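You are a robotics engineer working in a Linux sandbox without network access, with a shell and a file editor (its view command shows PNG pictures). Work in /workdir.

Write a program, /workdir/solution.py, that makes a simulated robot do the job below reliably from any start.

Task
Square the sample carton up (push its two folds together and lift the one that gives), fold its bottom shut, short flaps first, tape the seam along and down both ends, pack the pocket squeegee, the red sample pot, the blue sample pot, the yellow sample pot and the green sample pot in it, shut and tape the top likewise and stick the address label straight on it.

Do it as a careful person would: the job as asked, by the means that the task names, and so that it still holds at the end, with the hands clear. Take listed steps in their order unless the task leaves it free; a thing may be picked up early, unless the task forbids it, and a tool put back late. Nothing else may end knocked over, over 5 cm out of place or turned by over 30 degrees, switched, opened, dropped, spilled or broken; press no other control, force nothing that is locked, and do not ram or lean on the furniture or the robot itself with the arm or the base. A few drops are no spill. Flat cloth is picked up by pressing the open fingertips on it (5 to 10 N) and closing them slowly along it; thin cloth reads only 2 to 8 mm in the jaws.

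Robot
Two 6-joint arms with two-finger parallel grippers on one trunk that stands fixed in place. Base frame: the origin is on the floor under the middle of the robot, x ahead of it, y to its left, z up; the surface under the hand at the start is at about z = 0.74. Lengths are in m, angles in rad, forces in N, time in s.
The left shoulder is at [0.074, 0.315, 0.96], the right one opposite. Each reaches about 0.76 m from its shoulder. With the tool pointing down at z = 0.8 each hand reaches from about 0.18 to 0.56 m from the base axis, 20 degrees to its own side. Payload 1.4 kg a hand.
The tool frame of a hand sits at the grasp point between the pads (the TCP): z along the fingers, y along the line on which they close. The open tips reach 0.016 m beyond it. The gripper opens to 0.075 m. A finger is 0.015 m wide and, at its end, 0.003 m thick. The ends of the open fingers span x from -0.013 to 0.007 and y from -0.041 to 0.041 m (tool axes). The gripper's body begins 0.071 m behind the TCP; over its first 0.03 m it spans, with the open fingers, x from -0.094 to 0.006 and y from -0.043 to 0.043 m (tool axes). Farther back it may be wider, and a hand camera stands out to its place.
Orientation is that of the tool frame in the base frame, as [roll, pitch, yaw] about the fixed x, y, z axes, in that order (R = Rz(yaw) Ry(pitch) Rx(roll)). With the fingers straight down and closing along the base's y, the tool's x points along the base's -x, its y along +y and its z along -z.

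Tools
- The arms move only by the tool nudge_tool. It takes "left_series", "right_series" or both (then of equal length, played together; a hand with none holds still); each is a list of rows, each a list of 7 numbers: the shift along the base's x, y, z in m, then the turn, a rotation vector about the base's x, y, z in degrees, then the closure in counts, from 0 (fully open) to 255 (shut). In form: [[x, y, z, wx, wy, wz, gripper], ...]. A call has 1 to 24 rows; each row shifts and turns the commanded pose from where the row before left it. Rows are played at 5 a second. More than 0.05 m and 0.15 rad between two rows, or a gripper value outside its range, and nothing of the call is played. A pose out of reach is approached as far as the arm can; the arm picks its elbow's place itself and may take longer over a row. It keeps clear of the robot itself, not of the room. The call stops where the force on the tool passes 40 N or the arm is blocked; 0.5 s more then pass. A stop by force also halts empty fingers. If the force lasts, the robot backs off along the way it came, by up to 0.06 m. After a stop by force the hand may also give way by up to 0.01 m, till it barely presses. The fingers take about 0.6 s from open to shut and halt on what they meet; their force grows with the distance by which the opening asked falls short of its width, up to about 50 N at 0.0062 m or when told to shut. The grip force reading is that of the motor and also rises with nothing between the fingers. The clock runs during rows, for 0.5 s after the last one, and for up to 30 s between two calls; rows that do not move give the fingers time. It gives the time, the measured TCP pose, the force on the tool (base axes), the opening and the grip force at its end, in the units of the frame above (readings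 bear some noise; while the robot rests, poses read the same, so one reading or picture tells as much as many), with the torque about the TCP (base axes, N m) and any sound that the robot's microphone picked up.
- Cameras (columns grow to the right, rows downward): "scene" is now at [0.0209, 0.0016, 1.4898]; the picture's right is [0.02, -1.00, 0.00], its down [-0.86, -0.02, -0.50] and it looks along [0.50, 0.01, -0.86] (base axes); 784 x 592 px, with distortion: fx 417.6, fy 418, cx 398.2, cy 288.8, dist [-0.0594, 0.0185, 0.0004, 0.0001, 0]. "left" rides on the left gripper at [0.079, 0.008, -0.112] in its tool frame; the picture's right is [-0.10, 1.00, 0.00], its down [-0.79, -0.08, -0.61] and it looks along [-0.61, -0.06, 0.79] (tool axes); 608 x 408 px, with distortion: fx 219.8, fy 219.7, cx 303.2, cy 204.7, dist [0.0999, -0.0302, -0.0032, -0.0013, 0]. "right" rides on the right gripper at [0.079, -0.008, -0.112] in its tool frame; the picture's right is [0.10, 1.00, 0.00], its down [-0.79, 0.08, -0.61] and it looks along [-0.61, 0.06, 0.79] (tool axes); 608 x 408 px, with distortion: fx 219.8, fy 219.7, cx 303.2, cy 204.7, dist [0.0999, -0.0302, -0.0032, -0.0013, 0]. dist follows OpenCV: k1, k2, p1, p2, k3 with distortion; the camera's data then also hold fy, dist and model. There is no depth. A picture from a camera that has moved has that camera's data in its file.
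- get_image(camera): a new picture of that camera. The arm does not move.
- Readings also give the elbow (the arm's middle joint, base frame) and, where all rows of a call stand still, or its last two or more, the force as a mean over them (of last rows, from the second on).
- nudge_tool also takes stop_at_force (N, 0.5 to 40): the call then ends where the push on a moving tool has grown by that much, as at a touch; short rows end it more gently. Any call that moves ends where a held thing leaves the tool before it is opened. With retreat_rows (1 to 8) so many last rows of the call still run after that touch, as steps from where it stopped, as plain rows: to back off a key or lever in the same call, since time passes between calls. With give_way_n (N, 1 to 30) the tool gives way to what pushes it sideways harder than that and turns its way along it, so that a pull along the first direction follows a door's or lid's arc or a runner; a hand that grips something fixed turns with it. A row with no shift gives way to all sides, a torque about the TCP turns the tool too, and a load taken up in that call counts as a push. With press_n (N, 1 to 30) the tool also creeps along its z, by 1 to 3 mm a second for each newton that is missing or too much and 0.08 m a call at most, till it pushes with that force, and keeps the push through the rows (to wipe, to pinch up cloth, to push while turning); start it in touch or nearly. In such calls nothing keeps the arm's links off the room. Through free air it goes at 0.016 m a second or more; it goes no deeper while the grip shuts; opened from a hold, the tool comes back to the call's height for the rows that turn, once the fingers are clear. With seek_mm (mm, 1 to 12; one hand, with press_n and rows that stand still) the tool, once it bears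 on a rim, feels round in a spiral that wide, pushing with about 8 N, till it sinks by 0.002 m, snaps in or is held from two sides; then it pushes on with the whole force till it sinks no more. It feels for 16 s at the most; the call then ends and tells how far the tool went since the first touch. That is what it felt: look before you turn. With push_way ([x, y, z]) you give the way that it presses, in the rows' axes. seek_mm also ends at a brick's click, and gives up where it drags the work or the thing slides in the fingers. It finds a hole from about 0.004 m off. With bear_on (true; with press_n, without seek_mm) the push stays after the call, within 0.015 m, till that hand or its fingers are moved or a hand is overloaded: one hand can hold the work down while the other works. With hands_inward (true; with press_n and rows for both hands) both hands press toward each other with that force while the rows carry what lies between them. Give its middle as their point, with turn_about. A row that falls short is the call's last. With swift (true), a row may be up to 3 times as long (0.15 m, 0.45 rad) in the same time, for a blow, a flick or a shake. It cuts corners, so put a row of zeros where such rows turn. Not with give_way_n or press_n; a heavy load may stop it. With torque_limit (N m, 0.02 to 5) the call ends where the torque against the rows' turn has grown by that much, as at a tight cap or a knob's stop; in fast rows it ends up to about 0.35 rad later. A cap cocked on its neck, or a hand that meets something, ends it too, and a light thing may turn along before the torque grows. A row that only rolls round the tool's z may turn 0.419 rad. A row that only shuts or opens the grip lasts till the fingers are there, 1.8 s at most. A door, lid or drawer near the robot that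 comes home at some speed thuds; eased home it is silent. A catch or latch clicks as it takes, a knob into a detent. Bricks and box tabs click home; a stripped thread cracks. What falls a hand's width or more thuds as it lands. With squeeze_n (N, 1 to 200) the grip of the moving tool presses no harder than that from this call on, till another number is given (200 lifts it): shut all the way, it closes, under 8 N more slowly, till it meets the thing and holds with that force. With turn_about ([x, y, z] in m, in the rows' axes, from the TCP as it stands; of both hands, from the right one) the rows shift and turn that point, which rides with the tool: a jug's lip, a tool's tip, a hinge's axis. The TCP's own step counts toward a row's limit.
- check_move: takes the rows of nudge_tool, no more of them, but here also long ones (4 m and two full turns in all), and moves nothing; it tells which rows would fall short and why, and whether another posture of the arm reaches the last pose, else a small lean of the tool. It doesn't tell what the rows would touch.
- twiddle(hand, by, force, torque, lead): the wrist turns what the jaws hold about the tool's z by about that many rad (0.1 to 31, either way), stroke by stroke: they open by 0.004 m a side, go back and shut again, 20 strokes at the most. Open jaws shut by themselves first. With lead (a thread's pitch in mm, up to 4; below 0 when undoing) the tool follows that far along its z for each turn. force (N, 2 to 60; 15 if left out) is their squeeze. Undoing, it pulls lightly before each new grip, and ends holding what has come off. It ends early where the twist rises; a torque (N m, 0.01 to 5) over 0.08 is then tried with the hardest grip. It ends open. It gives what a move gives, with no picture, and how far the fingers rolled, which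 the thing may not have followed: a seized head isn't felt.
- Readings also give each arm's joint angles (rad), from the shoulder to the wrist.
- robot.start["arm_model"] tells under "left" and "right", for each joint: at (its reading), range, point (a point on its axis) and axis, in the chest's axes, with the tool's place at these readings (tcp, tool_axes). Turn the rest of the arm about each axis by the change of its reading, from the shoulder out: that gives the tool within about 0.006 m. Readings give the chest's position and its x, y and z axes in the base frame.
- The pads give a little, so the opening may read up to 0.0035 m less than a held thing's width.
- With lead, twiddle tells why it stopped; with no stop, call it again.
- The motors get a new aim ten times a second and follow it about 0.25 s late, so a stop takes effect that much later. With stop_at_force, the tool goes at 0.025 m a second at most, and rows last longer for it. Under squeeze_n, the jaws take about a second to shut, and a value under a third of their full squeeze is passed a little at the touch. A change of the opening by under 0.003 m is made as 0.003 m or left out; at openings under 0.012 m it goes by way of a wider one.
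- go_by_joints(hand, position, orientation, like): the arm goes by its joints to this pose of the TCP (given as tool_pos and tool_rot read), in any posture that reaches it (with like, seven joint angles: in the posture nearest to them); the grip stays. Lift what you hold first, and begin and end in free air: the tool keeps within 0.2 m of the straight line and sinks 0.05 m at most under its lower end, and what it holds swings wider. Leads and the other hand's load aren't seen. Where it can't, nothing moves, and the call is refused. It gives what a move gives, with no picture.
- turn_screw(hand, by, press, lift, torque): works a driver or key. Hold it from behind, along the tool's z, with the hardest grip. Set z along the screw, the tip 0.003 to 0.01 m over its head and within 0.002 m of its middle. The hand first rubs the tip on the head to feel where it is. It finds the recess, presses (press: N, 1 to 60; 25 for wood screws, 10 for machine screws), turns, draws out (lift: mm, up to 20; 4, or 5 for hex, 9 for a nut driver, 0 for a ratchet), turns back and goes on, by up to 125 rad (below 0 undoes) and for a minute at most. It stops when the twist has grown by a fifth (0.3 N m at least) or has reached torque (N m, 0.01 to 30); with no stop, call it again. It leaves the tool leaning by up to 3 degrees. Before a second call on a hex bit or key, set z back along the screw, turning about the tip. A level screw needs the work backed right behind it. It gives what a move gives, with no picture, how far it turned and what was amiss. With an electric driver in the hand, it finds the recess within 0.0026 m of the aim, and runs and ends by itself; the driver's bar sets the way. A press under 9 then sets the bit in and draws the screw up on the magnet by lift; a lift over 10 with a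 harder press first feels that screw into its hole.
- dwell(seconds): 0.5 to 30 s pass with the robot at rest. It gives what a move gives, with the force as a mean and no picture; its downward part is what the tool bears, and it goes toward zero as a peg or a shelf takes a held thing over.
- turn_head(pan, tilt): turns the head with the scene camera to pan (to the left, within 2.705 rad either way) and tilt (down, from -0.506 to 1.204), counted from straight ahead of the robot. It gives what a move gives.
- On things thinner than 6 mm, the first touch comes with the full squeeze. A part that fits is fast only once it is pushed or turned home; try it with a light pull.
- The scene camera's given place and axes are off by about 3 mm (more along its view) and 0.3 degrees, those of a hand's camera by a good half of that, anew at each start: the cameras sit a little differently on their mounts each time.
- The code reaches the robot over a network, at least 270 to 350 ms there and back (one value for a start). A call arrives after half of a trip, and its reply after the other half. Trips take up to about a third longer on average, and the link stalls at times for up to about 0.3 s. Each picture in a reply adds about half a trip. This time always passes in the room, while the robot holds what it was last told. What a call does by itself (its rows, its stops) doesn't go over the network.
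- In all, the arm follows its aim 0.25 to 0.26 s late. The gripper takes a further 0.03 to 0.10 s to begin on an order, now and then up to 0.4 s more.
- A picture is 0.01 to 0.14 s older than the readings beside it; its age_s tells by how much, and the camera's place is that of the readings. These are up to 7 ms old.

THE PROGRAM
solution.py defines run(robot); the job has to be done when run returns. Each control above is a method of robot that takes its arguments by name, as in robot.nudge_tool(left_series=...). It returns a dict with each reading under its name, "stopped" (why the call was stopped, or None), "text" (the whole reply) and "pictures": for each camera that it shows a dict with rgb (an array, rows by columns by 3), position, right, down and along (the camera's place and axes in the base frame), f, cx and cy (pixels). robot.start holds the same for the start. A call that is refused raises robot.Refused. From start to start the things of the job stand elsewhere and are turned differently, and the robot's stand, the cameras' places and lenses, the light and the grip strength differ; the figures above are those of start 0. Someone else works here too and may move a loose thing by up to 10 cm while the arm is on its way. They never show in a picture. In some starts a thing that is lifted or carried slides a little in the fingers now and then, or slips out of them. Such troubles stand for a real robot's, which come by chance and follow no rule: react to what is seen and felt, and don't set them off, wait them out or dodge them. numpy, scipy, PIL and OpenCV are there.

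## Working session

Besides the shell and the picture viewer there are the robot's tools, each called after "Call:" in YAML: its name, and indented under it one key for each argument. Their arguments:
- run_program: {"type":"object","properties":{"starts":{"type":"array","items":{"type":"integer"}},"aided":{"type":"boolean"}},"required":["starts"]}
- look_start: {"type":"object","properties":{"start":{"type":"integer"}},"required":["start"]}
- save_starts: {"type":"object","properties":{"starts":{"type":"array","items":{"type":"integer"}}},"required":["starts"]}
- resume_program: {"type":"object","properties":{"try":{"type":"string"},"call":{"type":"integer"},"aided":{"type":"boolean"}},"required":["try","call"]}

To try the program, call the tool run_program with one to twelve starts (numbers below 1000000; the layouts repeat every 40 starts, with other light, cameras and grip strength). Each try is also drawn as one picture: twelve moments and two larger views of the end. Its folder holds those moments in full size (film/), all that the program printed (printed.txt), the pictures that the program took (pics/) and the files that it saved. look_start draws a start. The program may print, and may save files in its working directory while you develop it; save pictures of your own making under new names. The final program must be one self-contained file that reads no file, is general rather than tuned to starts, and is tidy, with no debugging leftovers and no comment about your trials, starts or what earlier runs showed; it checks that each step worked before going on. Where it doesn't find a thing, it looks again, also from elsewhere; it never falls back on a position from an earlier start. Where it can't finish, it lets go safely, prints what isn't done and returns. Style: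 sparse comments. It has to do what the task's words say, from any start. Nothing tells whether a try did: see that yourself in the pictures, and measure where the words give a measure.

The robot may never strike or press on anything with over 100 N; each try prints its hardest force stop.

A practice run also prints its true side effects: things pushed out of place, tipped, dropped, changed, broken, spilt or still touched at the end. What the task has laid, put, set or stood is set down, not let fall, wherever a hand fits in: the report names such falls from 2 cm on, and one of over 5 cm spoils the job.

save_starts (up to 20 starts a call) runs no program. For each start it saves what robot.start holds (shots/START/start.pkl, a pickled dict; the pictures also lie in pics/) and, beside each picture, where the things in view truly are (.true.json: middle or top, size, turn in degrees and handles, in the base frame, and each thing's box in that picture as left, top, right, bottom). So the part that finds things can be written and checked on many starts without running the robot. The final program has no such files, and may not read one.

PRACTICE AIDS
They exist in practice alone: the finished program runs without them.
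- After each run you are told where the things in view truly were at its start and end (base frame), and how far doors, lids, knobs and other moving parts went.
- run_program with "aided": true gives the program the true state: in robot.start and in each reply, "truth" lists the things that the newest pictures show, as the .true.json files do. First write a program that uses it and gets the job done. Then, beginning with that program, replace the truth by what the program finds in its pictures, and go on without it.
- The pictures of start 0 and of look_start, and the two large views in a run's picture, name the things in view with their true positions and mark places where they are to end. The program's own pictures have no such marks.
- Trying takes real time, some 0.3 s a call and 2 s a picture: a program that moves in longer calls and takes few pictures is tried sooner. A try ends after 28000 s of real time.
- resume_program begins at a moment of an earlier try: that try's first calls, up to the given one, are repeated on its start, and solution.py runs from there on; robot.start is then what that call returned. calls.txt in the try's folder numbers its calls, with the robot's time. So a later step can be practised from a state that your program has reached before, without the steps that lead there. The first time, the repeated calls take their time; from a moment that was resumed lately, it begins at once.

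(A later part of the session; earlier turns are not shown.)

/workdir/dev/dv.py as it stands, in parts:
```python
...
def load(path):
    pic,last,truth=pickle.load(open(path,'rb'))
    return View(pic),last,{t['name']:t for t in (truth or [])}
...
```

```bash
cd /workdir/dev; cat kin.py cam.py arms.py
```

```text
import numpy as np
import cv2
from scipy.ndimage import map_coordinates
from scipy.optimize import least_squares
from scipy.spatial.transform import Rotation

PI = np.pi
X, Y, Z = np.eye(3)
SIDE = {'left': 1.0, 'right': -1.0}
DOWN = np.diag([-1.0, 1.0, -1.0])
Q_MIN = np.array([-2.583, -1.536, 0.035, -1.536, 0.035, -2.059])
Q_MAX = np.array([3.019, 2.059, 3.054, 1.536, 3.107, 2.059])
WRIST_TO_TCP = np.array([0.044, 0.0, 0.1663])
SHOULDER_Z = 0.96


def vec(*a):
    return np.array(a, float)


def unit(v):
    v = np.asarray(v, float)
    return v / (np.linalg.norm(v) + 1e-12)


def rot(axis, deg):
    return Rotation.from_rotvec(unit(axis) * np.radians(deg)).as_matrix()


def expm(w):
    return Rotation.from_rotvec(w).as_matrix()


def logm(R):
    return Rotation.from_matrix(R).as_rotvec()


def frame(z, x):
    """Tool axes with the fingers along z and the camera's side towards x."""
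    z = unit(z)
    x = unit(np.asarray(x, float) - z * np.dot(x, z))
    return np.column_stack([x, np.cross(z, x), z])


def _rx(a):
    c, s = np.cos(a), np.sin(a)
    return np.array([[1, 0, 0], [0, c, -s], [0, s, c]])


def _ry(a):
    c, s = np.cos(a), np.sin(a)
    return np.array([[c, 0, s], [0, 1, 0], [-s, 0, c]])


def _rz(a):
    c, s = np.cos(a), np.sin(a)
    return np.array([[c, -s, 0], [s, c, 0], [0, 0, 1]])


def chain(hand, q):
    """TCP, tool axes, and a point and the axis of every joint."""
    s = SIDE[hand]
    p1 = vec(0.06, 0.3 * s, SHOULDER_Z)
    R1 = _rz(-s * q[0])
    p2 = p1 + R1 @ vec(0.02, 0, 0)
    R2 = R1 @ _ry(q[1])
    p3 = p2 + R2 @ vec(0, 0, 0.264)
    R3 = R2 @ _ry(q[2] - PI / 2)
    p4 = p3 + R3 @ vec(0.245, 0, 0.06)
    R4 = R3 @ _ry(q[3] - PI / 2)
    p5 = p4 + R4 @ vec(0, 0, -0.074)
    R5 = R4 @ _rx(s * (q[4] - PI / 2))
    R = R5 @ _rz(s * q[5]) @ DOWN
    points = np.array([p1, p2, p3, p4, p5, p5])
    axes = np.array([-s * Z, R1[:, 1], R1[:, 1], R1[:, 1], s * R4[:, 0], s * R5[:, 2]])
    return p5 + R @ WRIST_TO_TCP, R, points, axes


def ik(hand, p, R):
    """Joint angles for a pose and their least margin to the limits (below 0: out of reach)."""
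    s = SIDE[hand]
    w = p - R @ WRIST_TO_TCP - vec(0.06, 0.3 * s, SHOULDER_Z)
    a1 = np.arctan2(w[1], w[0])
    M = _rz(-a1) @ R @ DOWN
    a5 = -np.arcsin(np.clip(M[1, 2], -1, 1))
    pitch = np.arctan2(M[0, 2], M[2, 2])
    a6 = np.arctan2(M[1, 0], M[1, 1])
    r = np.hypot(w[0], w[1]) - 0.02 + 0.074 * np.sin(pitch)
    h = w[2] + 0.074 * np.cos(pitch)
    upper, fore, bend = 0.264, np.hypot(0.245, 0.06), np.arctan2(0.245, 0.06)
    d = np.hypot(r, h)
    c = np.clip((d * d - upper ** 2 - fore ** 2) / (2 * upper * fore), -1, 1)
    e = np.arccos(c)
    q2 = np.arctan2(r, h) - np.arctan2(fore * np.sin(e), upper + fore * c)
    q3 = e - bend + PI / 2
    q = vec(-s * a1, q2, q3, pitch - q2 - q3 + PI, s * a5 + PI / 2, s * a6)
    margin = min(np.min(q - Q_MIN), np.min(Q_MAX - q), (upper + fore - d) * 10)
    return q, margin


class View:
    """A picture with its camera. R's columns are the picture's right, down and along."""

    def __init__(self, pic):
        self.rgb = np.ascontiguousarray(pic['rgb'])
        self.p = np.array(pic['position'], float)
        u, _, vt = np.linalg.svd(np.column_stack([pic['right'], pic['down'], pic['along']]))
        self.R = u @ vt
        self.K = np.array([[pic['f'], 0, pic['cx']], [0, pic.get('fy', pic['f']), pic['cy']], [0, 0, 1.0]])
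        self.dist = np.array(pic.get('dist', np.zeros(5)), float)
        self.h, self.w = self.rgb.shape[:2]

    def project(self, pts):
        c = (np.asarray(pts, float) - self.p) @ self.R
        depth = np.maximum(c[..., 2], 1e-3)
        x, y = c[..., 0] / depth, c[..., 1] / depth
        k1, k2, p1, p2, k3 = self.dist
        r2 = np.minimum(x * x + y * y, 3.0)
        s = 1 + r2 * (k1 + r2 * (k2 + r2 * k3))
        u = x * s + 2 * p1 * x * y + p2 * (r2 + 2 * x * x)
        v = y * s + p1 * (r2 + 2 * y * y) + 2 * p2 * x * y
        return np.stack([self.K[0, 0] * u + self.K[0, 2], self.K[1, 1] * v + self.K[1, 2]], -1)

    def rays(self, px):
        px = np.asarray(px, float)
        n = cv2.undistortPointsIter(px.reshape(-1, 1, 2), self.K, self.dist, None, None, (3, 30, 1e-6)).reshape(-1, 2)
        return (np.c_[n, np.ones(len(n))] @ self.R.T).reshape(px.shape[:-1] + (3,))

    def on_plane(self, px, z):
        d = self.rays(px)
        return self.p + d * ((z - self.p[2]) / d[..., 2:3])

    def sample(self, pts, img=None):
        px = self.project(pts).astype(np.float32)
        return cv2.remap(self.rgb if img is None else img, px[..., 0], px[..., 1], cv2.INTER_LINEAR)


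class Trouble(Exception):
    """A step that could not be done."""


def pressing(pose, force=(0, 0, 0), point=None):
    """A pose together with the force that the hand is to exert there at a point."""
    p, R = pose[:2]
    force = np.asarray(force, float)
    return p, R, np.r_[force, np.cross((p if point is None else point) - p, force)]


def blend(a, b, t):
    return a[0] + t * (b[0] - a[0]), expm(t * logm(b[1] @ a[1].T)) @ a[1], a[2] + t * (b[2] - a[2])


def shifted(pose, d):
    return (pose[0] + d, *pose[1:])


class Calibration:
    """How an arm truly stands: joint zeros, shift and turn of its foot, shift and turn of its camera."""
    SIGMA = np.r_[np.radians([0.6, 0.6, 1.0, 4.0, 3.0, 1.0]), [0.012] * 3, np.radians([0.4, 0.7, 0.3]),
                  [0.0017] * 3, np.radians([0.2] * 3)]

    def __init__(self, hand, x=None):
        self.hand = hand
        self.x = np.zeros(18) if x is None else x
        self.foot = vec(0.06, 0.3 * SIDE[hand], 0.92)
        self.tilt = expm(self.x[9:12])

    def true(self, p, R):
        p, R = chain(self.hand, ik(self.hand, p, R)[0] + self.x[:6])[:2]
        return self.foot + self.tilt @ (p - self.foot) + self.x[6:9], self.tilt @ R

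    def joints(self, p, R):
        q, margin = ik(self.hand, self.foot + self.tilt.T @ (p - self.x[6:9] - self.foot), self.tilt.T @ R)
        q = q - self.x[:6]
        return q, min(np.min(q - Q_MIN), np.min(Q_MAX - q), 1.0 if margin > 0 else q[2] - 0.3)

    def read(self, p, R):
        return chain(self.hand, self.joints(p, R)[0])[:2]

    def camera(self, reading, place, axes):
        p, R = self.true(*reading)
        to_true = R @ reading[1].T
        return p + to_true @ (place - reading[0]) + R @ self.x[12:15], R @ expm(self.x[15:18]) @ R.T @ to_true @ axes


class Body:
    """The two arms and the cameras, in true coordinates. Forces are made by bending the soft joints."""
    STIFFNESS = vec(80, 80, 70, 10, 11, 10)

    def __init__(self, robot):
        self.robot = robot
        self.last = robot.start
        self.cal = {h: Calibration(h) for h in SIDE}
        self.grip = {h: 0.0 for h in SIDE}
        self.load = {h: (0.0, np.zeros(3)) for h in SIDE}
        self.head = np.zeros(6)
        self.sent, self.goal, self.trim = {}, {}, {}
        for h in SIDE:
            self.rebase(h)

    def rebase(self, h):
        self.sent[h], self.goal[h], self.trim[h] = self.reading(h), pressing(self.pose(h)), np.zeros(6)

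    def call(self, name, **args):
        reply = getattr(self.robot, name)(**args)
        if 'left_tool_pos' in reply:
            self.last = reply
        return reply

    def reading(self, h):
        return np.array(self.last[h + '_tool_pos']), Rotation.from_euler('xyz', self.last[h + '_tool_rot']).as_matrix()

    def pose(self, h):
        return self.cal[h].true(*self.reading(h))

    def aim(self, h):
        return self.goal[h][:2]

    def width(self, h):
        return self.last[h + '_gripper_width']

    def force(self, h):
        return np.array(self.last.get(h + '_mean force', self.last[h + '_force']))

    def margin(self, h, pose):
        return self.cal[h].joints(*pose[:2])[1]

    def look(self, camera='scene'):
        view = View(self.call('get_image', camera=camera)['pictures'][camera])
        view.name = camera
        view.given = view.p, view.R
        view.hands = {h: (*self.pose(h), self.width(h)) for h in SIDE}
        if camera == 'scene':
            view.p, view.R = view.p + view.R @ self.head[:3], view.R @ expm(self.head[3:])
        else:
            view.reading = self.reading(camera)
            view.p, view.R = self.cal[camera].camera(view.reading, *view.given)
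        return view

    def command(self, h, pose):
        """The pose to ask for, so that the arm gets to this one under its load and its push."""
        q = self.cal[h].joints(*pose[:2])[0]
        p, R, points, axes = chain(h, q)
        weight, centre = self.load[h]
        force, moment = pose[2][:3] + weight * Z, pose[2][3:] + np.cross(R @ centre, weight * Z)
        q = q + (axes * (np.cross(p - points, force) + moment)).sum(1) / self.STIFFNESS + self.trim[h]
        return chain(h, np.clip(q, Q_MIN + vec(0.06, 0.06, 0.27, 0.06, 0.06, 0.06), Q_MAX - 0.06))[:2]

    def move(self, left=None, right=None, step=0.04, turn=0.12, rest=0, **options):
        """Takes each hand through its poses; lists of equal length are played in step."""
        ways = {h: w if isinstance(w, list) else [w] for h, w in (('left', left), ('right', right)) if w is not None}
        legs = max(len(w) for w in ways.values())
        ways = {h: [self.goal[h]] + [s if len(s) > 2 else pressing(s) for s in w + [w[-1]] * (legs - len(w))]
                for h, w in ways.items()}
        stations = {h: [] for h in ways}
        for i in range(legs):
            n = 1
            for h, w in ways.items():
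                (p0, R0), (p1, R1) = (stations[h] or [self.sent[h]])[-1], self.command(h, w[i + 1])
                n = max(n, int(np.ceil(max(np.linalg.norm(p1 - p0) / step, np.linalg.norm(logm(R1 @ R0.T)) / turn) - 0.01)))
            for h, w in ways.items():
                stations[h] += [self.command(h, blend(w[i], w[i + 1], (k + 1) / n)) for k in range(n)]
        for h, w in ways.items():
            stations[h] += [stations[h][-1]] * rest
            self.goal[h] = w[-1]
        return self.play(stations, **options)

    def play(self, stations, **options):
        total = len(next(iter(stations.values())))
        size = int(np.ceil(total / np.ceil(total / 24)))
        for first in range(0, total, size):
            series = {}
            for h, way in stations.items():
                rows, (p, R) = [], self.sent[h]
                for p1, R1 in way[first:first + size]:
                    d, w = p1 - p, logm(R1 @ R.T)
                    cut = min(1.0, 0.049 / (np.linalg.norm(d) + 1e-9), 0.148 / (np.linalg.norm(w) + 1e-9))
                    rows.append([round(float(v), 6) for v in (*(d * cut), *np.degrees(w * cut), self.grip[h])])
                    p, R = p + d * cut, expm(w * cut) @ R
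                series[h + '_series'] = rows
                self.sent[h] = p, R
            reply = self.call('nudge_tool', **series, **options)
            short = [h for h in stations if reply['stopped'] or f'{h} hand out of reach' in reply['text']]
            for h in short:
                self.rebase(h)
            if short:
                return False
        return True

    def settle(self, *hands, tries=2, within=0.0015):
        """Trims the command until the readings meet the goal; for hands that touch nothing."""
        for _ in range(tries):
            off = {}
            for h in hands:
                (p, R), (p1, R1) = self.aim(h), self.pose(h)
                if np.linalg.norm(p - p1) > within or np.linalg.norm(logm(R @ R1.T)) > 10 * within:
                    error = self.cal[h].joints(p, R)[0] - self.cal[h].joints(p1, R1)[0]
                    self.trim[h] = self.trim[h] + np.clip(error, -0.5 / self.STIFFNESS - 0.01, 0.5 / self.STIFFNESS + 0.01)
                    off[h] = self.goal[h]
            if not off:
                return
            self.move(**off)

    def jaws(self, rows=4, left=None, right=None, **options):
        """Sets the openings, in m."""
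        hands = {h: w for h, w in (('left', left), ('right', right)) if w is not None}
        for h, w in hands.items():
            self.grip[h] = float(np.clip(round(255 * (1 - w / 0.075)), 0, 255))
        return self.play({h: [self.sent[h]] * rows for h in hands}, **options)
```

```bash
cd /workdir/dev; cat see.py job.py dbg.py; cat e17.py; cat build.sh show.sh
```

```text
TABLE = 0.74
PARK = {h: (vec(0.27, 0.52 * SIDE[h], 0.99), rot(Z, 35 * SIDE[h]) @ rot(Y, -25) @ DOWN) for h in SIDE}


def box_corners(lo, hi):
    return np.array([[x, y, z] for x in (lo[0], hi[0]) for y in (lo[1], hi[1]) for z in (lo[2], hi[2])])


def hand_hulls(width):
    """Convex pieces that cover a hand, in tool axes."""
    w = width / 2
    hulls = [box_corners((-0.094, -0.05, -0.11), (0.008, 0.05, -0.069))]
    for s in (-1, 1):
        hulls.append(np.r_[box_corners((-0.013, s * w, 0.016), (0.007, s * (w + 0.004), 0.016)),
                           box_corners((-0.06, s * w, -0.085), (0.008, s * (w + 0.034), -0.06))])
    return hulls


def robot_mask(view, hands=None):
    """Where the robot may stand in front of the table."""
    mask = np.zeros((view.h, view.w), np.uint8)
    ball = box_corners((-1, -1, -1), (1, 1, 1)) * 0.6
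    ball = np.r_[ball, np.eye(3), -np.eye(3)]
    solids = [box_corners((-0.1, -0.42, 0.85), (0.165, 0.42, 0.895))]
    for h, (p, R, width) in view.hands.items():
        if hands is not None and h not in hands:
            continue
        solids += [p + c @ R.T for c in hand_hulls(width)]
        if h != view.name:
            P = chain(h, ik(h, p, R)[0])[2]
            links = [(P[0], P[1], 0.055), (P[1], P[2], 0.055), (P[2], P[3], 0.055), (P[3], P[4], 0.055),
                     (P[4], p + R @ vec(-0.044, 0, -0.1), 0.04),
                     (p + R @ vec(-0.02, 0, -0.13), p + R @ vec(0.085, 0, -0.122), 0.028)]
            solids += [np.r_[a + r * ball, b + r * ball] for a, b, r in links]
    for pts in solids:
        i, j = np.triu_indices(len(pts), 1)
        pts = np.concatenate([pts[i] + t * (pts[j] - pts[i]) for t in np.linspace(0, 1, 7)])
        c = (pts - view.p) @ view.R
        pts = pts[c[:, 2] > 0.45 * np.linalg.norm(c, axis=1)]
        if len(pts) > 2:
            cv2.fillConvexPoly(mask, cv2.convexHull(view.project(pts).astype(np.int32)), 1)
    mask = cv2.dilate(mask, np.ones((7, 7), np.uint8))
    mask[:3] = mask[-3:] = 1
    mask[:, :3] = mask[:, -3:] = 1
    return mask


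def brightness(view):
    return cv2.GaussianBlur(np.log(view.rgb.astype(np.float32).mean(2) + 20), (0, 0), 0.8)


def along_edges(edges, spacing):
    points, tangents = [], []
    for a, b in edges:
        n = max(2, int(np.linalg.norm(b - a) / spacing))
        points += [a + t * (b - a) for t in (np.arange(n) + 0.5) / n]
        tangents += [unit(b - a)] * n
    return np.array(points), np.array(tangents)


def flat_outline():
    """Outline of the flat carton about the middle of its lower long wall, anticlockwise."""
    a, b = 0.122, 0.126
    lines = [(-0.1, -a, 0.042, -a), (0.049, -b, 0.25, -b), (0.25, b, 0.049, b), (0.042, a, -0.1, a),
             (0.2505, -b, 0.2505, -0.055), (0.2545, -0.045, 0.2545, 0.045), (0.2505, 0.055, 0.2505, b),
             (-0.1005, a, -0.1005, 0.052), (-0.1045, 0.045, -0.1045, -0.045), (-0.1005, -0.052, -0.1005, -a)]

    def point(u, v):
        return vec(u, v, min(0.013, 0.0075 + (u + 0.105) * 0.035))
    return along_edges([(point(*l[:2]), point(*l[2:])) for l in lines], 0.008)


def on_table(x):
    return vec(x[0], x[1], TABLE), _rz(x[2])


def bright_edges(view, light, mask, points, inward, reach):
    """For each model point the strongest rise in brightness nearby, across its edge."""
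    px = view.project(points)
    t = view.project(points + 0.002 * np.cross(inward, Z)) - px
    normal = np.c_[-t[:, 1], t[:, 0]] / (np.linalg.norm(t, axis=1)[:, None] + 1e-9)
    normal *= np.sign((normal * (view.project(points + 0.002 * inward) - px)).sum(1))[:, None]
    s = np.arange(-reach, reach + 0.1, 0.25)
    line = px[:, None] + normal[:, None] * s[None, :, None]
    where = [line[..., 1], line[..., 0]]
    hidden = map_coordinates(mask, where, order=0, cval=1) > 0
    rise = np.gradient(map_coordinates(light, where, order=1, mode='nearest'), axis=1) * 4 * ~hidden
    k = rise.argmax(1)
    seen = ~hidden[:, len(s) // 2] & ((points - view.p) @ view.R[:, 2] > 0.03)
    return line[np.arange(len(px)), k], normal, seen & (rise.max(1) > 0.03) & (k > 0) & (k < len(s) - 1), seen


def find_flat(view):
    """Place and turn of the flat carton in a picture from the head, and how well it fits (0 to 1)."""
    points, tangents = flat_outline()
    inward = np.cross(Z, tangents)
    light, mask, cell = brightness(view), robot_mask(view), 0.003
    xs, ys = np.arange(-0.05, 0.95, cell), np.arange(-0.7, 0.7, cell)
    grid = np.stack([*np.meshgrid(xs, ys, indexing='ij'), np.full((len(xs), len(ys)), TABLE + 0.012)], -1)
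    top = cv2.GaussianBlur(view.sample(grid, light), (0, 0), 1.0)
    free = view.sample(grid, 1.0 - mask.astype(np.float32)) > 0.99
    gx, gy = [g * free for g in np.gradient(top)]
    i0, i1, j0, j1 = 85, 235, 120, 345
    best = (-1e9,)
    for yaw in np.radians(np.arange(-150, -29, 1.5)):
        R = _rz(yaw)
        score = np.zeros((i1 - i0, j1 - j0), np.float32)
        for (di, dj), n in zip(np.round((points[::2] @ R.T)[:, :2] / cell).astype(int).clip(-85, 95), inward[::2] @ R.T):
            part = np.s_[i0 + di:i1 + di, j0 + dj:j1 + dj]
            score += np.clip(gx[part] * n[0] + gy[part] * n[1], -0.02, 0.06)
        i, j = np.unravel_index(score.argmax(), score.shape)
        best = max(best, (score[i, j], xs[i0 + i], ys[j0 + j], yaw))
    x = np.array(best[1:])
    for reach in (4, 3, 2):
        o, R = on_table(x)
        target, normal, ok, seen = bright_edges(view, light, mask, o + points @ R.T, inward @ R.T, reach)

        def error(x):
            o, R = on_table(x)
            return ((view.project(o + points[ok] @ R.T) - target[ok]) * normal[ok]).sum(1)
        if ok.sum() < 20:
            return x, 0.0
        x = least_squares(error, x, loss='cauchy', f_scale=0.7).x
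    return x, (abs(error(x)) < 1.5).sum() / len(points)


def survey_poses(body, h, flat, count, seed):
    """Varied postures from which the hand's camera sees most of the flat carton."""
    o, R = on_table(flat)
    middle = o + R @ vec(0.075, 0, 0.01)
    rng, found = np.random.default_rng(seed), []
    for _ in range(3000):
        R = rot(Z, -SIDE[h] * rng.uniform(-20, 120)) @ rot(X, rng.uniform(-40, 40)) @ rot(Y, rng.uniform(-40, 25)) @ DOWN
        eye = middle - R @ unit(vec(-0.22, 0, 1)) * rng.uniform(0.29, 0.36)
        p = eye - R @ vec(0.079, 0, -0.112)
        q, margin = body.cal[h].joints(p, R)
        if margin > 0.25 and 0.88 < p[2] < 1.02 and eye[2] > 0.97 and 0.24 < p[0] < middle[0] + 0.04:
            found.append((q, (p, R)))
    chosen = [min(found, key=lambda f: np.linalg.norm(f[0][3:] - vec(1.0, PI / 2, 0)))]
    while len(chosen) < count:
        chosen.append(max(found, key=lambda f: min(np.linalg.norm(f[0] - c[0]) for c in chosen)))
    way = chosen[:1]
    rest = chosen[1:]
    while rest:
        way.append(rest.pop(int(np.argmin([np.linalg.norm(c[0] - way[-1][0]) for c in rest]))))
    return [pose for _, pose in way]


class Survey:
    """Fits both arms and the head's camera to pictures of the flat carton."""

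    def __init__(self, body, view, flat):
        self.body, self.shots = body, []
        self.points, tangents = flat_outline()
        self.inward = np.cross(Z, tangents)
        self.x = np.r_[flat, np.zeros(42)]
        self.sigma = np.r_[1.0, 1.0, 1.0, 0.003, 0.003, 0.005, np.radians([0.25] * 3), Calibration.SIGMA, Calibration.SIGMA]
        self.prior = self.x.copy()
        self.add(view)

    @staticmethod
    def part(h):
        return np.s_[9:27] if h == 'left' else np.s_[27:45]

    def place(self, view, x):
        if view.name == 'scene':
            p, R = view.given
            view.p, view.R = p + R @ x[3:6], R @ expm(x[6:9])
        else:
            view.p, view.R = Calibration(view.name, x[self.part(view.name)]).camera(view.reading, *view.given)

    def error(self, shot, x):
        view, target, normal, ok = shot
        self.place(view, x)
        o, R = on_table(x)
        return ((view.project(o + self.points[ok] @ R.T) - target[ok]) * normal[ok]).sum(1)

    def solve(self, shots, free, scale):
        def full(y):
            x = self.x.copy()
            x[free] = y
            return x

        def errors(y):
            x = full(y)
            e = np.concatenate([self.error(s, x) for s in shots]) / scale
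            return np.r_[0.5 * np.sign(e) * np.sqrt(np.log1p(e * e)), ((x - self.prior) / self.sigma)[free]]
        return full(least_squares(errors, self.x[free], x_scale=self.sigma[free].clip(0, 0.05), max_nfev=12).x)

    def match(self, view, light, mask, x, reach):
        self.place(view, x)
        o, R = on_table(x)
        *found, seen = bright_edges(view, light, mask, o + self.points @ R.T, self.inward @ R.T, reach)
        return (view, *found), seen.sum()

    def add(self, view):
        light, mask = brightness(view), robot_mask(view)
        if view.name == 'scene':
            self.shots.append(self.match(view, light, mask, self.x, 3)[0])
            return True
        known = [s for s in self.shots if s[0].name == view.name]
        free, before, best = self.part(view.name), self.x, (0.6, None, None)
        for reaches in ((8, 5, 3, 2), (28, 18, 12, 8, 5, 3, 2), (16, 12, 8, 5, 3, 2)):
            self.x = before
            for reach in reaches:
                shot, seen = self.match(view, light, mask, self.x, reach)
                self.x = self.solve(known + [shot], free, max(1.0, reach / 4))
            share = (abs(self.error(shot, self.x)) < 1.5).sum() / max(seen, 60)
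            if share > best[0]:
                best = share, self.x, shot
            if share > 0.9:
                break
        self.x = before
        if best[1] is None:
            return False
        self.x = best[1]
        self.shots.append(best[2])
        self.apply()
        return True

    def apply(self):
        for h in SIDE:
            self.body.cal[h] = Calibration(h, self.x[self.part(h)].copy())
            self.body.goal[h] = pressing(self.body.cal[h].true(*self.body.sent[h]))
        self.body.head = self.x[3:9].copy()

    def finish(self):
        self.x = self.solve(self.shots, np.s_[:], 1.0)
        self.apply()
        return self.x[:3].copy()


def swing(body, **goals):
    """Moves through free air, evenly in the joints."""
    ways = {}
    for h, goal in goals.items():
        q0, q1 = (body.cal[h].joints(*pose[:2])[0] for pose in (body.aim(h), goal))
        body.trim[h] = np.zeros(6)
        ways[h] = q0, q1
    n = max(int(np.ceil(np.abs(q1 - q0).max() / 0.095)) for q0, q1 in ways.values()) + 1
    return body.move(**{h: [body.cal[h].true(*chain(h, q0 + (q1 - q0) * (k + 1) / n)[:2]) for k in range(n)]
                        for h, (q0, q1) in ways.items()}, step=0.049, turn=0.148)


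def calibrate(body):
    swing(body, **PARK)
    body.call('turn_head', pan=-0.1, tilt=1.0)
    view = body.look()
    flat, fit = find_flat(view)
    if fit < 0.5:
        raise Trouble('the flat carton was not found')
    survey = Survey(body, view, flat)
    for h in SIDE:
        good = 0
        for pose in survey_poses(body, h, flat, 6, 0):
            swing(body, **{h: pose})
            good += survey.add(body.look(h))
        swing(body, **{h: PARK[h]})
        if good < 3:
            raise Trouble(f'the {h} hand could not be checked against the carton')
    return survey.finish()


HALF_L, HALF_W = 0.107, 0.0765
TIP = vec(-0.003, 0, 0.016)


def leaning(toward, deg, camera):
    """Tool axes for fingers that point down while the hand leans toward a level direction."""
    a = np.radians(deg)
    return frame(-unit(toward) * np.sin(a) - Z * np.cos(a), camera)


def touch(point, R, force=(0, 0, 0), tip=TIP):
    return pressing((point - R @ tip, R), force, point)


def both(body, poses, **options):
    return body.move(**{h: [p[h] for p in poses] for h in SIDE}, **options)


def clamp(c, u, pitch, force=0.0, gap=0.0):
    """Both closed hands on the end walls of a carton with middle c and long axis u (to the right)."""
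    poses = {}
    for h in SIDE:
        n = -SIDE[h] * u
        R = rot(u, pitch) @ leaning(n, 42, np.cross(u, Z))
        poses[h] = touch(c + (HALF_L + gap) * n, R, -force * n, vec(-0.003, 0, 0.0165))
    return poses


def short_flap(h, rim, u, a, moment=0.0):
    n, near, t = -SIDE[h] * u, np.cross(u, Z), np.radians(a)
    out, r = n * np.cos(t) + Z * np.sin(t), np.interp(a, (80, 135), (0.06, 0.042))
    point = rim + HALF_L * n + r * (Z * np.cos(t) - n * np.sin(t)) + 0.003 * out + 0.032 * near
    return touch(point, leaning(n, np.interp(a, (0, 90, 135), (35, 28, 16)), near), -moment / r * out)


def fold_short(body, rim, u):
    def at(a, loaded=True):
        return {h: short_flap(h, rim, u, a, loaded * np.interp(a, (-5, 0, 30, 140), (0, 0.08, 0.2, 0.42))) for h in SIDE}
    both(body, [at(-25)])
    body.settle('left', 'right')
    both(body, [at(a) for a in range(-15, 136, 10)], step=0.012)
    tell(body, 'short deep'); body.look(); angles(body)
    body.call('dwell', seconds=30)
    both(body, [at(a, max(0.0, (a - 85) / 50)) for a in range(125, 54, -10)], step=0.015)
    both(body, [{h: shifted(p, 0.06 * Z - 0.05 * SIDE[h] * u) for h, p in at(55, 0).items()}])


def long_flaps(rim, u, near, far, load=1.0):
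    """The left hand's outer finger on the near flap and the right hand's tips on the far one."""
    w, poses = np.cross(Z, u), {}
    for h, a, n in (('left', near, -w), ('right', far, w)):
        t = np.radians(a)
        out = n * np.cos(t) + Z * np.sin(t)
        s = np.interp(min(far, near), (40, 80), (0.0, -0.025) if h == 'left' else (0.015, 0.045))
        point = rim + 0.004 * Z + HALF_W * n + 0.058 * (Z * np.cos(t) - n * np.sin(t)) + 0.002 * out + s * u
        force = -load * np.interp(a, (-5, 0, 30, 90), (0, 1.5, 4.5, 7.5)) * out
        if h == 'left':
            R = leaning(-u, 40, -u)
            poses[h] = touch(point, R, force, vec(0.007, 0, 0.016) - 0.018 * R.T @ w)
        else:
            poses[h] = touch(point, leaning(vec(0.1, -1, 0), 48, -X), force, vec(0.007, 0, 0.016))
    return poses


def holding(rim, u, s, force):
    return touch(rim + 0.006 * Z + s * u, leaning(-u, 40, -u), -force * Z, vec(0.007, 0, 0.016))


def fold_long(body, rim, u):
    start = long_flaps(rim, u, -12, -20, 0)
    body.jaws(left=0.036, rows=1)
    both(body, [{h: shifted(p, 0.035 * Z) for h, p in start.items()}])
    both(body, [start], step=0.015)
    body.settle('left', 'right')
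    tell(body, 'long ready'); body.look(); angles(body)
    both(body, [long_flaps(rim, u, a, a) for a in range(0, 41, 10)], step=0.012)
    tell(body, 'long 40'); body.look(); angles(body)
    both(body, [long_flaps(rim, u, a, b) for a, b in ((45, 55), (52, 70), (60, 82), (70, 90), (80, 90), (90, 90))], step=0.012)
    tell(body, 'long 90'); body.look(); angles(body)
    p = body.aim('right')
    body.move(left=holding(rim, u, -0.025, 18), right=p, step=0.012)
    body.move(right=shifted(p, 0.05 * Z - 0.08 * Y))
    tell(body, 'held'); body.look(); angles(body)


import pickle, time, os, sys, traceback
np.set_printoptions(precision=4, suppress=True, linewidth=200)
LOG = open('log.txt', 'w')


def log(*a):
    print(*a, file=LOG, flush=True)


class Counted:
    def __init__(self, robot, n=0):
        self._r, self.n, self.start, self.Refused = robot, n, robot.start, robot.Refused
        self.truth = {t['name']: t for t in robot.start.get('truth') or []}
        self.fresh = []
        self.pics = 0

    def __getattr__(self, name):
        f = getattr(self._r, name)

        def g(**kw):
            r = f(**kw)
            self.n += 1
            if r.get('truth'):
                self.fresh = [t['name'] for t in r['truth']]
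                self.truth.update({t['name']: t for t in r['truth']})
            if name != 'get_image':
                extra = [l for l in r['text'].split('\n') if not l.startswith(('time_s', 'left_', 'right_', 'chest', 'head pan', 'left joints', 'right joints'))]
                if r.get('stopped') or extra:
                    log(f'  #{self.n} {name}', [e[:160] for e in extra if not e.startswith('stops so far')] or '')
            return r
        return g


_look = Body.look


def _dbg_look(self, camera='scene'):
    v = _look(self, camera)
    n = self.robot.n
    v.n = n
    v.truth = {k: self.robot.truth[k] for k in self.robot.fresh}
    os.makedirs('v', exist_ok=True)
    pickle.dump(v.__dict__, open(f'v/{n:04d}_{camera}.pkl', 'wb'))
    cv2.imwrite(f'v/{n:04d}_{camera}.jpg', v.rgb[..., ::-1] if camera == 'scene' else v.rgb[::-1, ::-1, ::-1], [1, 95])
    return v


Body.look = _dbg_look


RAW = []


def tell(b, tag='', hands=('left', 'right')):
    RAW.append((b.robot.n, tag, dict(b.sent), {k: v for k, v in b.last.items() if k not in ('pictures', 'truth', 'text')}))
    pickle.dump(RAW, open('raw.pkl', 'wb'))
    s = f'#{b.robot.n} t={b.last["time_s"]} {tag}'
    for h in hands:
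        (p, R), (p0, R0) = b.pose(h), b.aim(h)
        s += f' | {h[0]} {(p * 1000).round()} lag {((p - p0) * 1000).round()} {np.degrees(logm(R @ R0.T)).round(1)} F {b.force(h).round()} w {b.width(h) * 1000:.1f}'
    log(s)


def angles(b):
    T = b.robot.truth
    log('   ', ' '.join(''.join(w[0] for w in k[14:].split()).replace('f', 'F', 1 if 'front' in k else 0).rstrip('f') + f"={T[k]['now']:g}" for k in sorted(b.robot.fresh) if 'now' in T[k]),
        *[(k[-6:], T[k]['centre'], T[k]['yaw'], T[k]['tilt']) for k in b.robot.fresh if k in ('sample carton', 'red tape gun')])


def keep(b, tag, **more):
    d = {k: v for k, v in b.__dict__.items() if k not in ('robot', 'cal')}
    d['last'] = {k: v for k, v in b.last.items() if k != 'pictures'}
    pickle.dump((d, {h: c.x for h, c in b.cal.items()}, b.robot.n, b.robot.truth, more), open(f'state_{tag}.pkl', 'wb'))
    log(f'KEEP {tag} at call {b.robot.n} t={b.last["time_s"]}')


def restore(robot, run, tag):
    d, cal, n, truth, more = pickle.load(open(f'/workdir/runs/{run}/state_{tag}.pkl', 'rb'))
    b = Body.__new__(Body)
    b.__dict__.update(d)
    b.robot = Counted(robot, n)
    b.robot.truth = truth
    b.cal = {h: Calibration(h, x) for h, x in cal.items()}
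    if not hasattr(b, 'goal'):
        b.goal = {h: pressing(b.cal[h].true(*b.sent[h])) for h in SIDE}
        b.trim = {h: np.zeros(6) for h in SIDE}
        b.load = {h: (0.0, np.zeros(3)) for h in SIDE}
    return b, more


def eye_pose(b, h, target, eye, axis=(-0.3, 0, 1)):
    """Hand pose whose camera stands at eye and sees target; the roll with the best margin."""
    a, d, best = unit(axis), unit(target - eye), None
    R0 = Rotation.align_vectors([d], [a])[0].as_matrix()
    for r in range(0, 360, 10):
        R = rot(d, r) @ R0
        pose = eye - R @ vec(0.079, 0, -0.112), R
        m = min(b.margin(h, pose), 0.5) + pose[0][2] * 0.5
        if best is None or m > best[0]:
            best = m, pose
    log('eye pose margin', round(b.margin(h, best[1]), 2), best[1][0])
    return best[1]


def resume_raw(robot, run, tag, raw_run, n, **grip):
    b, m = restore(robot, run, tag)
    b.robot.n = n
    b.last = robot.start
    b.sent = [r for r in pickle.load(open(f'/workdir/runs/{raw_run}/raw.pkl', 'rb')) if r[0] <= n][-1][2]
    b.grip.update(grip)
    return b, m


def carton_truth(b):
    """Front wall's frame from the newest picture."""
    T = b.robot.truth
    c = T['sample carton inside'] if 'sample carton inside' in b.robot.fresh else None
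    if 'sample carton' in b.robot.fresh:
        c = T['sample carton']
        return vec(*c['centre'][:2], TABLE), rot(Z, c['yaw'])
    C = rot(Z, c['yaw'])
    return vec(*c['top'][:2], TABLE) + 0.0445 * C[:, 1], C


def wall_angle(b):
    T = b.robot.truth
    for k in b.robot.fresh:
        if k.endswith(('left wall', 'right wall')): return T[k]['now']
    return 180 - T['sample carton back wall']['now']


def stand_truth(b):
    """Middle, long axis and shear of the standing carton."""
    T = b.robot.truth
    f = [k for k in b.robot.fresh if k.startswith('sample carton')]
    pts = {k[14:].split()[0]: vec(*T[k]['pivot']) if 0 else vec(*T[k]['centre']) for k in f if k.endswith('wall')}
    if 'sample carton' in f: pts['front'] = vec(*T['sample carton']['centre'])
    for k in f:
        if k.endswith('flap') and k.split()[2] not in pts: pts[k.split()[2]] = vec(*T[k]['pivot'])
    return pts


_move = Body.move


def _dbg_move(self, left=None, right=None, **kw):
    for h, w in (('left', left), ('right', right)):
        if w is None: continue
        w = w if isinstance(w, list) else [w]
        ms = [self.cal[h].joints(*p[:2]) for p in w]
        k = int(np.argmin([m for _, m in ms])); q, m = ms[k]
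        if m < 0.08:
            log(f'  !! #{self.robot.n + 1} {h} margin {m:.2f} at {k}/{len(w)} j{int(np.argmin(np.minimum(q - Q_MIN, Q_MAX - q))) + 1} {w[k][0].round(3)}')
    return _move(self, left=left, right=right, **kw)


Body.move = _dbg_move


def standing(b):
    P = stand_truth(b)
    u = unit((P['right'] - P['left']) * vec(1, 1, 0))
    return vec(*(0.5 * (P['left'] + P['right']))[:2], 0.913), u


def run(robot):
    b, m = restore(robot, '027_start16', 'inv')
    c, u = vec(0.4045, -0.08, 0.87), rot(Z, -88.7) @ X
    c1, u1 = vec(0.42, -0.09, 0.87), rot(Z, -70) @ X
    both(b, [clamp(c, u, 15, 0, 0.02)]); b.settle('left', 'right')
    both(b, [clamp(c, u, 15), clamp(c, u, 15, 6), clamp(c + 0.02 * Z, u, 15, 6), clamp(c1 + 0.02 * Z, u1, 15, 6), clamp(c1 - 0.002 * Z, u1, 15, 6), clamp(c1, u1, 15), clamp(c1, u1, 15, 0, 0.03), clamp(c1 + 0.1 * Z, u1, 15, 0, 0.06)], step=0.012, turn=0.05)
    b.look(); angles(b)
    rim, u = standing(b); log(rim, u)
    fold_short(b, rim, u)
    b.look(); angles(b)
    rim, u = standing(b); log(rim, u)
    keep(b, 'short', rim=rim, u=u)
    fold_long(b, rim, u)
    keep(b, 'held', rim=rim, u=u)
#!/bin/bash
# build.sh exp.py : development build
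cd /workdir/dev; cat kin.py cam.py arms.py see.py $(cat parts.txt 2>/dev/null) dbg.py "$@" > ../solution.py; python3 -m py_compile ../solution.py
#!/bin/bash
# show.sh [cols scale] : log and montage of the newest run
cd /workdir; R=$(ls -d runs/* | tail -1); echo $R; cut -c1-${W:-230} $R/log.txt; tail -5 $R/printed.txt; [ -n "$1" ] && python3 dev/mont.py a $1 $2 $3 $R/v/*.jpg
```

View /workdir/start0/pics/000_scene.png

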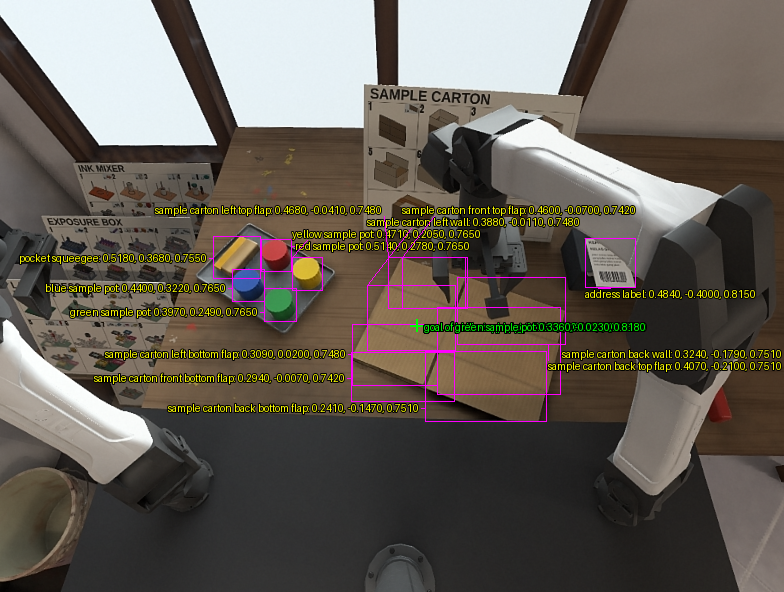

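```bash
cd /workdir; ls pics | head -80; ls runs; cat shots/16/pics/*scene*.true.json | python3 -c "
import json,sys
d=json.load(sys.stdin)
for t in (d if isinstance(d,list) else d.get('things',d)): print(t)
"
```

```text
a.png
b.png
c.png
m0.png
z1.png
z2.png
002_start1
004_start2
005_start1
005_start16
005_start5
006_start16
006_start5
007_start16
008_start16
009_start16
010_start16
011_start16
012_start16
013_start16
014_start16
015_start16
016_start16
017_start16
018_start16
019_start16
020_start16
021_start16
022_start16
023_start16
024_start16
025_start16
026_start16
027_start16
028_start16
029_start16
{'name': 'sample carton', 'centre': [0.407, -0.03, 0.742], 'size': [0.21, 0.101, 0.004], 'yaw': -85.0, 'tilt': 0, 'foot_top_z': [0.74, 0.743]}
{'name': 'pocket squeegee', 'centre': [0.456, 0.258, 0.755], 'size': [0.09, 0.054, 0.022], 'yaw': 105.0, 'tilt': 0, 'foot_top_z': [0.744, 0.766], 'box': [221, 262, 271, 301]}
{'name': 'sample carton inside', 'top': [0.363, -0.034, 0.818], 'size': [0.198, 0.138], 'yaw': -85.0}
{'name': 'red sample pot', 'centre': [0.387, 0.2, 0.765], 'size': [0.054, 0.054, 0.042], 'yaw': 90.0, 'tilt': 0, 'foot_top_z': [0.744, 0.786], 'box': [255, 290, 288, 324]}
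{'name': 'blue sample pot', 'centre': [0.37, 0.285, 0.765], 'size': [0.054, 0.054, 0.042], 'yaw': 99.0, 'tilt': 0, 'foot_top_z': [0.744, 0.786], 'box': [208, 302, 244, 336]}
{'name': 'yellow sample pot', 'centre': [0.304, 0.183, 0.765], 'size': [0.054, 0.054, 0.042], 'yaw': 108.0, 'tilt': 0, 'foot_top_z': [0.744, 0.786], 'box': [261, 330, 297, 366]}
{'name': 'green sample pot', 'centre': [0.287, 0.268, 0.765], 'size': [0.054, 0.054, 0.042], 'yaw': 117.0, 'tilt': 0, 'foot_top_z': [0.744, 0.786], 'box': [212, 343, 251, 380]}
{'name': 'address label', 'centre': [0.483, -0.394, 0.815], 'size': [0.076, 0.114, 0.0], 'yaw': -91.0, 'tilt': 0, 'foot_top_z': [0.814, 0.816], 'box': [551, 211, 602, 250]}
{'name': 'sample carton front bottom flap', 'centre': [0.319, -0.038, 0.742], 'handles': [[0.286, -0.006, 0.742]], 'moves': 'turns', 'axis': [-0.08, 1.0, 0.0], 'pivot': [0.357, -0.034, 0.742], 'now': 0.0, 'shut_open': [90.0, 0.0], 'box': [349, 311, 460, 363]}
{'name': 'sample carton left bottom flap', 'centre': [0.32, -0.007, 0.748], 'handles': [[0.293, -0.033, 0.749]], 'moves': 'turns', 'axis': [0.08, -1.0, 0.03], 'pivot': [0.358, -0.004, 0.748], 'now': 0.0, 'shut_open': [90.0, 0.0], 'box': [344, 308, 428, 360]}
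{'name': 'sample carton back bottom flap', 'centre': [0.331, -0.187, 0.751], 'handles': [[0.304, -0.223, 0.751]], 'moves': 'turns', 'axis': [0.08, -1.0, 0.0], 'pivot': [0.369, -0.184, 0.751], 'now': 0.0, 'shut_open': [90.0, 0.0], 'box': [423, 292, 538, 347]}
{'name': 'goods tray', 'centre': [0.379, 0.243, 0.746], 'size': [0.17, 0.25, 0.012], 'yaw': 102.0, 'tilt': 0, 'foot_top_z': [0.74, 0.752], 'box': [202, 253, 309, 393]}
{'name': 'sample carton left wall', 'centre': [0.405, 0.0, 0.748], 'moves': 'turns', 'axis': [-1.0, -0.08, 0.0], 'pivot': [0.411, -0.075, 0.749], 'now': 2.0, 'shut_open': [90.0, 0.0], 'box': [336, 270, 421, 323]}
{'name': 'sample carton back wall', 'centre': [0.419, -0.18, 0.751], 'moves': 'turns', 'axis': [-1.0, -0.08, 0.0], 'pivot': [0.428, -0.285, 0.749], 'now': 178.0, 'shut_open': [90.0, 0.0], 'box': [411, 249, 527, 311]}
{'name': 'sample carton left top flap', 'centre': [0.49, 0.006, 0.748], 'handles': [[0.519, 0.009, 0.748]], 'moves': 'turns', 'axis': [-0.08, 1.0, -0.03], 'pivot': [0.452, 0.003, 0.748], 'now': 0.0, 'shut_open': [90.0, 0.0], 'box': [335, 238, 394, 279]}
{'name': 'sample carton front top flap', 'centre': [0.496, -0.023, 0.742], 'handles': [[0.526, -0.021, 0.742]], 'moves': 'turns', 'axis': [0.08, -1.0, 0.0], 'pivot': [0.458, -0.026, 0.742], 'now': 0.0, 'shut_open': [90.0, 0.0]}
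```

```bash
cd /workdir/dev; cat k1.py k4.py dv.py; cat e9.py | head -40; cat e11.py
```

```text
from dv import *
def gun_R(lean, az=0.0):
    return rot(Z, az) @ rot(Y, -lean) @ np.column_stack([-Z, X, -Y])
def path(h,c,top,az,alpha,gx=-0.055):
    GR = rot(Y, -alpha) @ DOWN @ rot(Z,180)
    GP = vec(gx-0.139, 0.032, -0.004)
    d=rot(Z,az)@X; out=[]
    for s,z,lean in ((0.121,-0.05,5),(0.121,0.01,10),(0,0.012,15),(-0.11,0.012,45),(-0.121,-0.055,50),(-0.121,-0.055,30)):
        G=gun_R(lean,az); r=vec(c[0],c[1],top+z)+s*d
        q,m=ik(h,r+G@GP,G@GR); P=chain(h,q)[2]
        seg=np.array([P[2]+t*(P[3]-P[2]) for t in np.linspace(0,1,8)]+[P[4]])
        out.append((q,m,np.hypot(seg[:,0],seg[:,1]).min()))
    return out
if __name__=='__main__':
    for alpha in (0,15,30):
        for c in ((0.38,-0.12),(0.44,-0.12),(0.38,-0.03),(0.44,-0.03),(0.5,-0.07)):
            s=''
            for az in (-90,-75,-60,-45,-30):
                o=path("right",c,0.85,az,alpha)+path("right",c,0.92,az,alpha)
                k=int(np.argmin([x[1] for x in o])); q=o[k][0]; j=int(np.argmin(np.minimum(q-Q_MIN,Q_MAX-q)))
                s+=f' | {az}: {o[k][1]:5.2f} (p{k} j{j+1}) post {min(x[2] for x in o):.2f}'
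            print(alpha,c,s)
from dv import *
exec(open('job.py').read())
for c,az in (((0.42,-0.09),-70),((0.40,-0.09),-75),((0.43,-0.05),-65)):
    rim,u=vec(*c,0.913),rot(Z,az)@X
    for h in SIDE:
        print(c,az,h,[round(float(ik(h,*shifted(long_flaps(rim,u,a,b)[h],dz*Z)[:2])[1]),2) for a,b,dz in ((-12,-20,.035),(-12,-20,0),(0,0,0),(40,40,0),(90,90,0))])
rim,u=vec(0.4045,-0.08,0.913),rot(Z,-89)@X
for h in SIDE: print([round(float(ik(h,*short_flap(h,rim,u,a)[:2])[1]),2) for a in (-25,0,45,90,135)])
import os, pickle, json, sys, glob, time
for _f in ('kin','cam','arms','see'): exec(open(f'/workdir/dev/{_f}.py').read())
np.set_printoptions(precision=4,suppress=True,linewidth=160)
def load(path):
    pic,last,truth=pickle.load(open(path,'rb'))
    return View(pic),last,{t['name']:t for t in (truth or [])}
def lv(run,n):
    f=glob.glob(f'/workdir/runs/{run}*/v/{n:04d}_*.pkl')[0]
    v=View.__new__(View); v.__dict__.update(pickle.load(open(f,'rb'))); return v
def start_view(s,cam='scene'):
    d=pickle.load(open(f'/workdir/shots/{s}/start.pkl','rb')); v=View(d['pictures'][cam]); v.name=cam; v.given=v.p,v.R
    v.hands={h:(np.array(d[h+'_tool_pos']),Rotation.from_euler('xyz',d[h+'_tool_rot']).as_matrix(),d[h+'_gripper_width']) for h in SIDE}
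    v.truth={t['name']:t for t in json.load(open(f'/workdir/shots/{s}/pics/000_{cam}.true.json'))['things']}
    return v
def ortho(v,o,ex,ey,ur,vr,res=0.0005,grid=0.01,gain=1.0):
    us=np.arange(ur[0],ur[1]-1e-9,res); vs=np.arange(vr[1],vr[0]+1e-9,-res)
    P=o+us[None,:,None]*ex+vs[:,None,None]*ey
    px=v.project(P).astype(np.float32)
    im=cv2.remap(v.rgb,px[...,0],px[...,1],cv2.INTER_CUBIC)[...,::-1]
    im=(255*(im/255.)**(1/gain)).astype(np.uint8).copy()
    if grid:
        for u in np.arange(np.ceil(ur[0]/grid)*grid,ur[1],grid):
            for w in np.arange(np.ceil(vr[0]/grid)*grid,vr[1],grid):
                c=(int(round((u-ur[0])/res)),int(round((vr[1]-w)/res)))
                big=abs(u/grid/5-round(u/grid/5))<.01 and abs(w/grid/5-round(w/grid/5))<.01
                cv2.circle(im,c,2 if big else 1 if grid/res>25 else 0,(255,255,0),-1)
                if big: cv2.putText(im,f'{u*1000:.0f},{w*1000:.0f}',(c[0]+3,c[1]-3),0,0.33,(255,255,0),1,cv2.LINE_AA)
    return im
def sheet(name,ims,cols):
    H=max(a.shape[0] for a in ims);W=max(a.shape[1] for a in ims)
    ims=[cv2.copyMakeBorder(a,0,H-a.shape[0],0,W-a.shape[1],0) for a in ims]
    while len(ims)%cols: ims.append(np.zeros_like(ims[0]))
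    cv2.imwrite('/workdir/pics/'+name+'.png',np.vstack([np.hstack(ims[i:i+cols]) for i in range(0,len(ims),cols)]))


def run(robot):
    b, m = resume_raw(robot, '012_start16', 'under', '013_start16', 65, right=0.0)
    o, C = vec(0.338, -0.019, TABLE), rot(Z, -92)
    U, V = C[:, 0], C[:, 1]
    at = lambda u, v, w: o + C @ vec(u, v, w)
    p, R = b.pose('right')
    b.move(right=[(p + 0.03 * U - 0.02 * Z, R), (p + 0.1 * U - 0.035 * Z, R), (p + 0.11 * U + 0.0 * Z, R)], step=0.012)
    def left(u, w, tilt):
        RL = frame(np.sin(np.radians(tilt)) * U - np.cos(np.radians(tilt)) * Z, -V)
        return at(u, -0.01, w) - RL @ vec(-0.003, 0, 0.016), RL
    b.move(right=(at(0.33, -0.01, 0.14), frame(-Z, -V)))
    b.move(left=left(-0.105, 0.002, 32)); b.move(left=left(-0.04, 0.002, 32), step=0.01)
    b.look(); angles(b)
    o, C = carton_truth(b); U, V = C[:, 0], C[:, 1]
    b.move(left=[left(-0.112, 0.004, 48), left(-0.108, -0.004, 48)], step=0.01)
    b.jaws(right=0, rows=1)
    RR = frame(-Z, -V)
    def fold(th, deep=0.0):
        t = np.radians(th)
        f = at(0.105 + 0.152 * np.cos(t), -0.025, 0.004 + 0.152 * np.sin(t))
        d = unit(at(-0.105, -0.025, 0) - f)
        return f + deep * d - 0.014 * Z + 0.014 * U, RR
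    b.move(right=fold(17, -0.03)); b.move(right=fold(17, -0.01))
    tell(b, 'ready'); b.look(); angles(b)
    keep(b, 'ready', o=o, C=C)
    last = 20
    for top in (40, 65, 90, 105, 120):
        ok = b.move(right=[fold(a, 0.02) for a in range(last, top + 1, 5)], step=0.01)
        last = top
        tell(b, f'th {top}'); b.look(); angles(b)
        if not ok: return
    b.move(right=[fold(a, -0.01) for a in range(120, 59, -5)], step=0.015)
    b.look(); angles(b)
    keep(b, 'sq', o=o, C=C)
    b.call('dwell', seconds=10); b.look(); angles(b)


def wall_angle(b):
    T = b.robot.truth
    for k in b.robot.fresh:
        if k.endswith(('left wall', 'right wall')): return T[k]['now']
    return 180 - T['sample carton back wall']['now']


def run(robot):
    b, m = restore(robot, '017_start16', 'alone')
    o, C = vec(0.334, -0.142, TABLE), rot(Z, -91)
    U, V = C[:, 0], C[:, 1]
    at = lambda u, v, w: o + C @ vec(u, v, w)
    RL = frame(-Z + 0.3 * U, -V)
    def top(th, deep=0.0):
        t = np.radians(th)
        return at(-0.01 + 0.152 * np.cos(t), 0, 0.004 + 0.152 * np.sin(t) - deep) - RL @ vec(0, 0, 0.016), RL
    b.move(left=[(b.aim('left')[0] + 0.05 * Z, RL), top(118, -0.03)])
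    b.move(left=top(120, 0.006), step=0.01)
    p, R = b.aim('right')
    b.move(right=[(p + 0.1 * U + 0.03 * Z, R), (p + 0.15 * U + 0.1 * Z, R)])
    tell(b, 'handed'); b.look(); angles(b)
    now = 120
    for goal in (150, 160):
        b.move(left=[top(a, 0.006) for a in np.linspace(now, goal, 10)], step=0.012)
        tell(b, f'th {goal}'); b.look(); angles(b)
        b.move(left=[top(a, 0.004) for a in np.linspace(goal, 112, 10)], step=0.012)
        keep(b, f'at{goal}')
        now = 112
        b.look(); angles(b)
    b.move(left=[top(100, 0.0), top(95, -0.04)], step=0.012)
    b.look(); angles(b)
    keep(b, 'sq', o=o, C=C)
```

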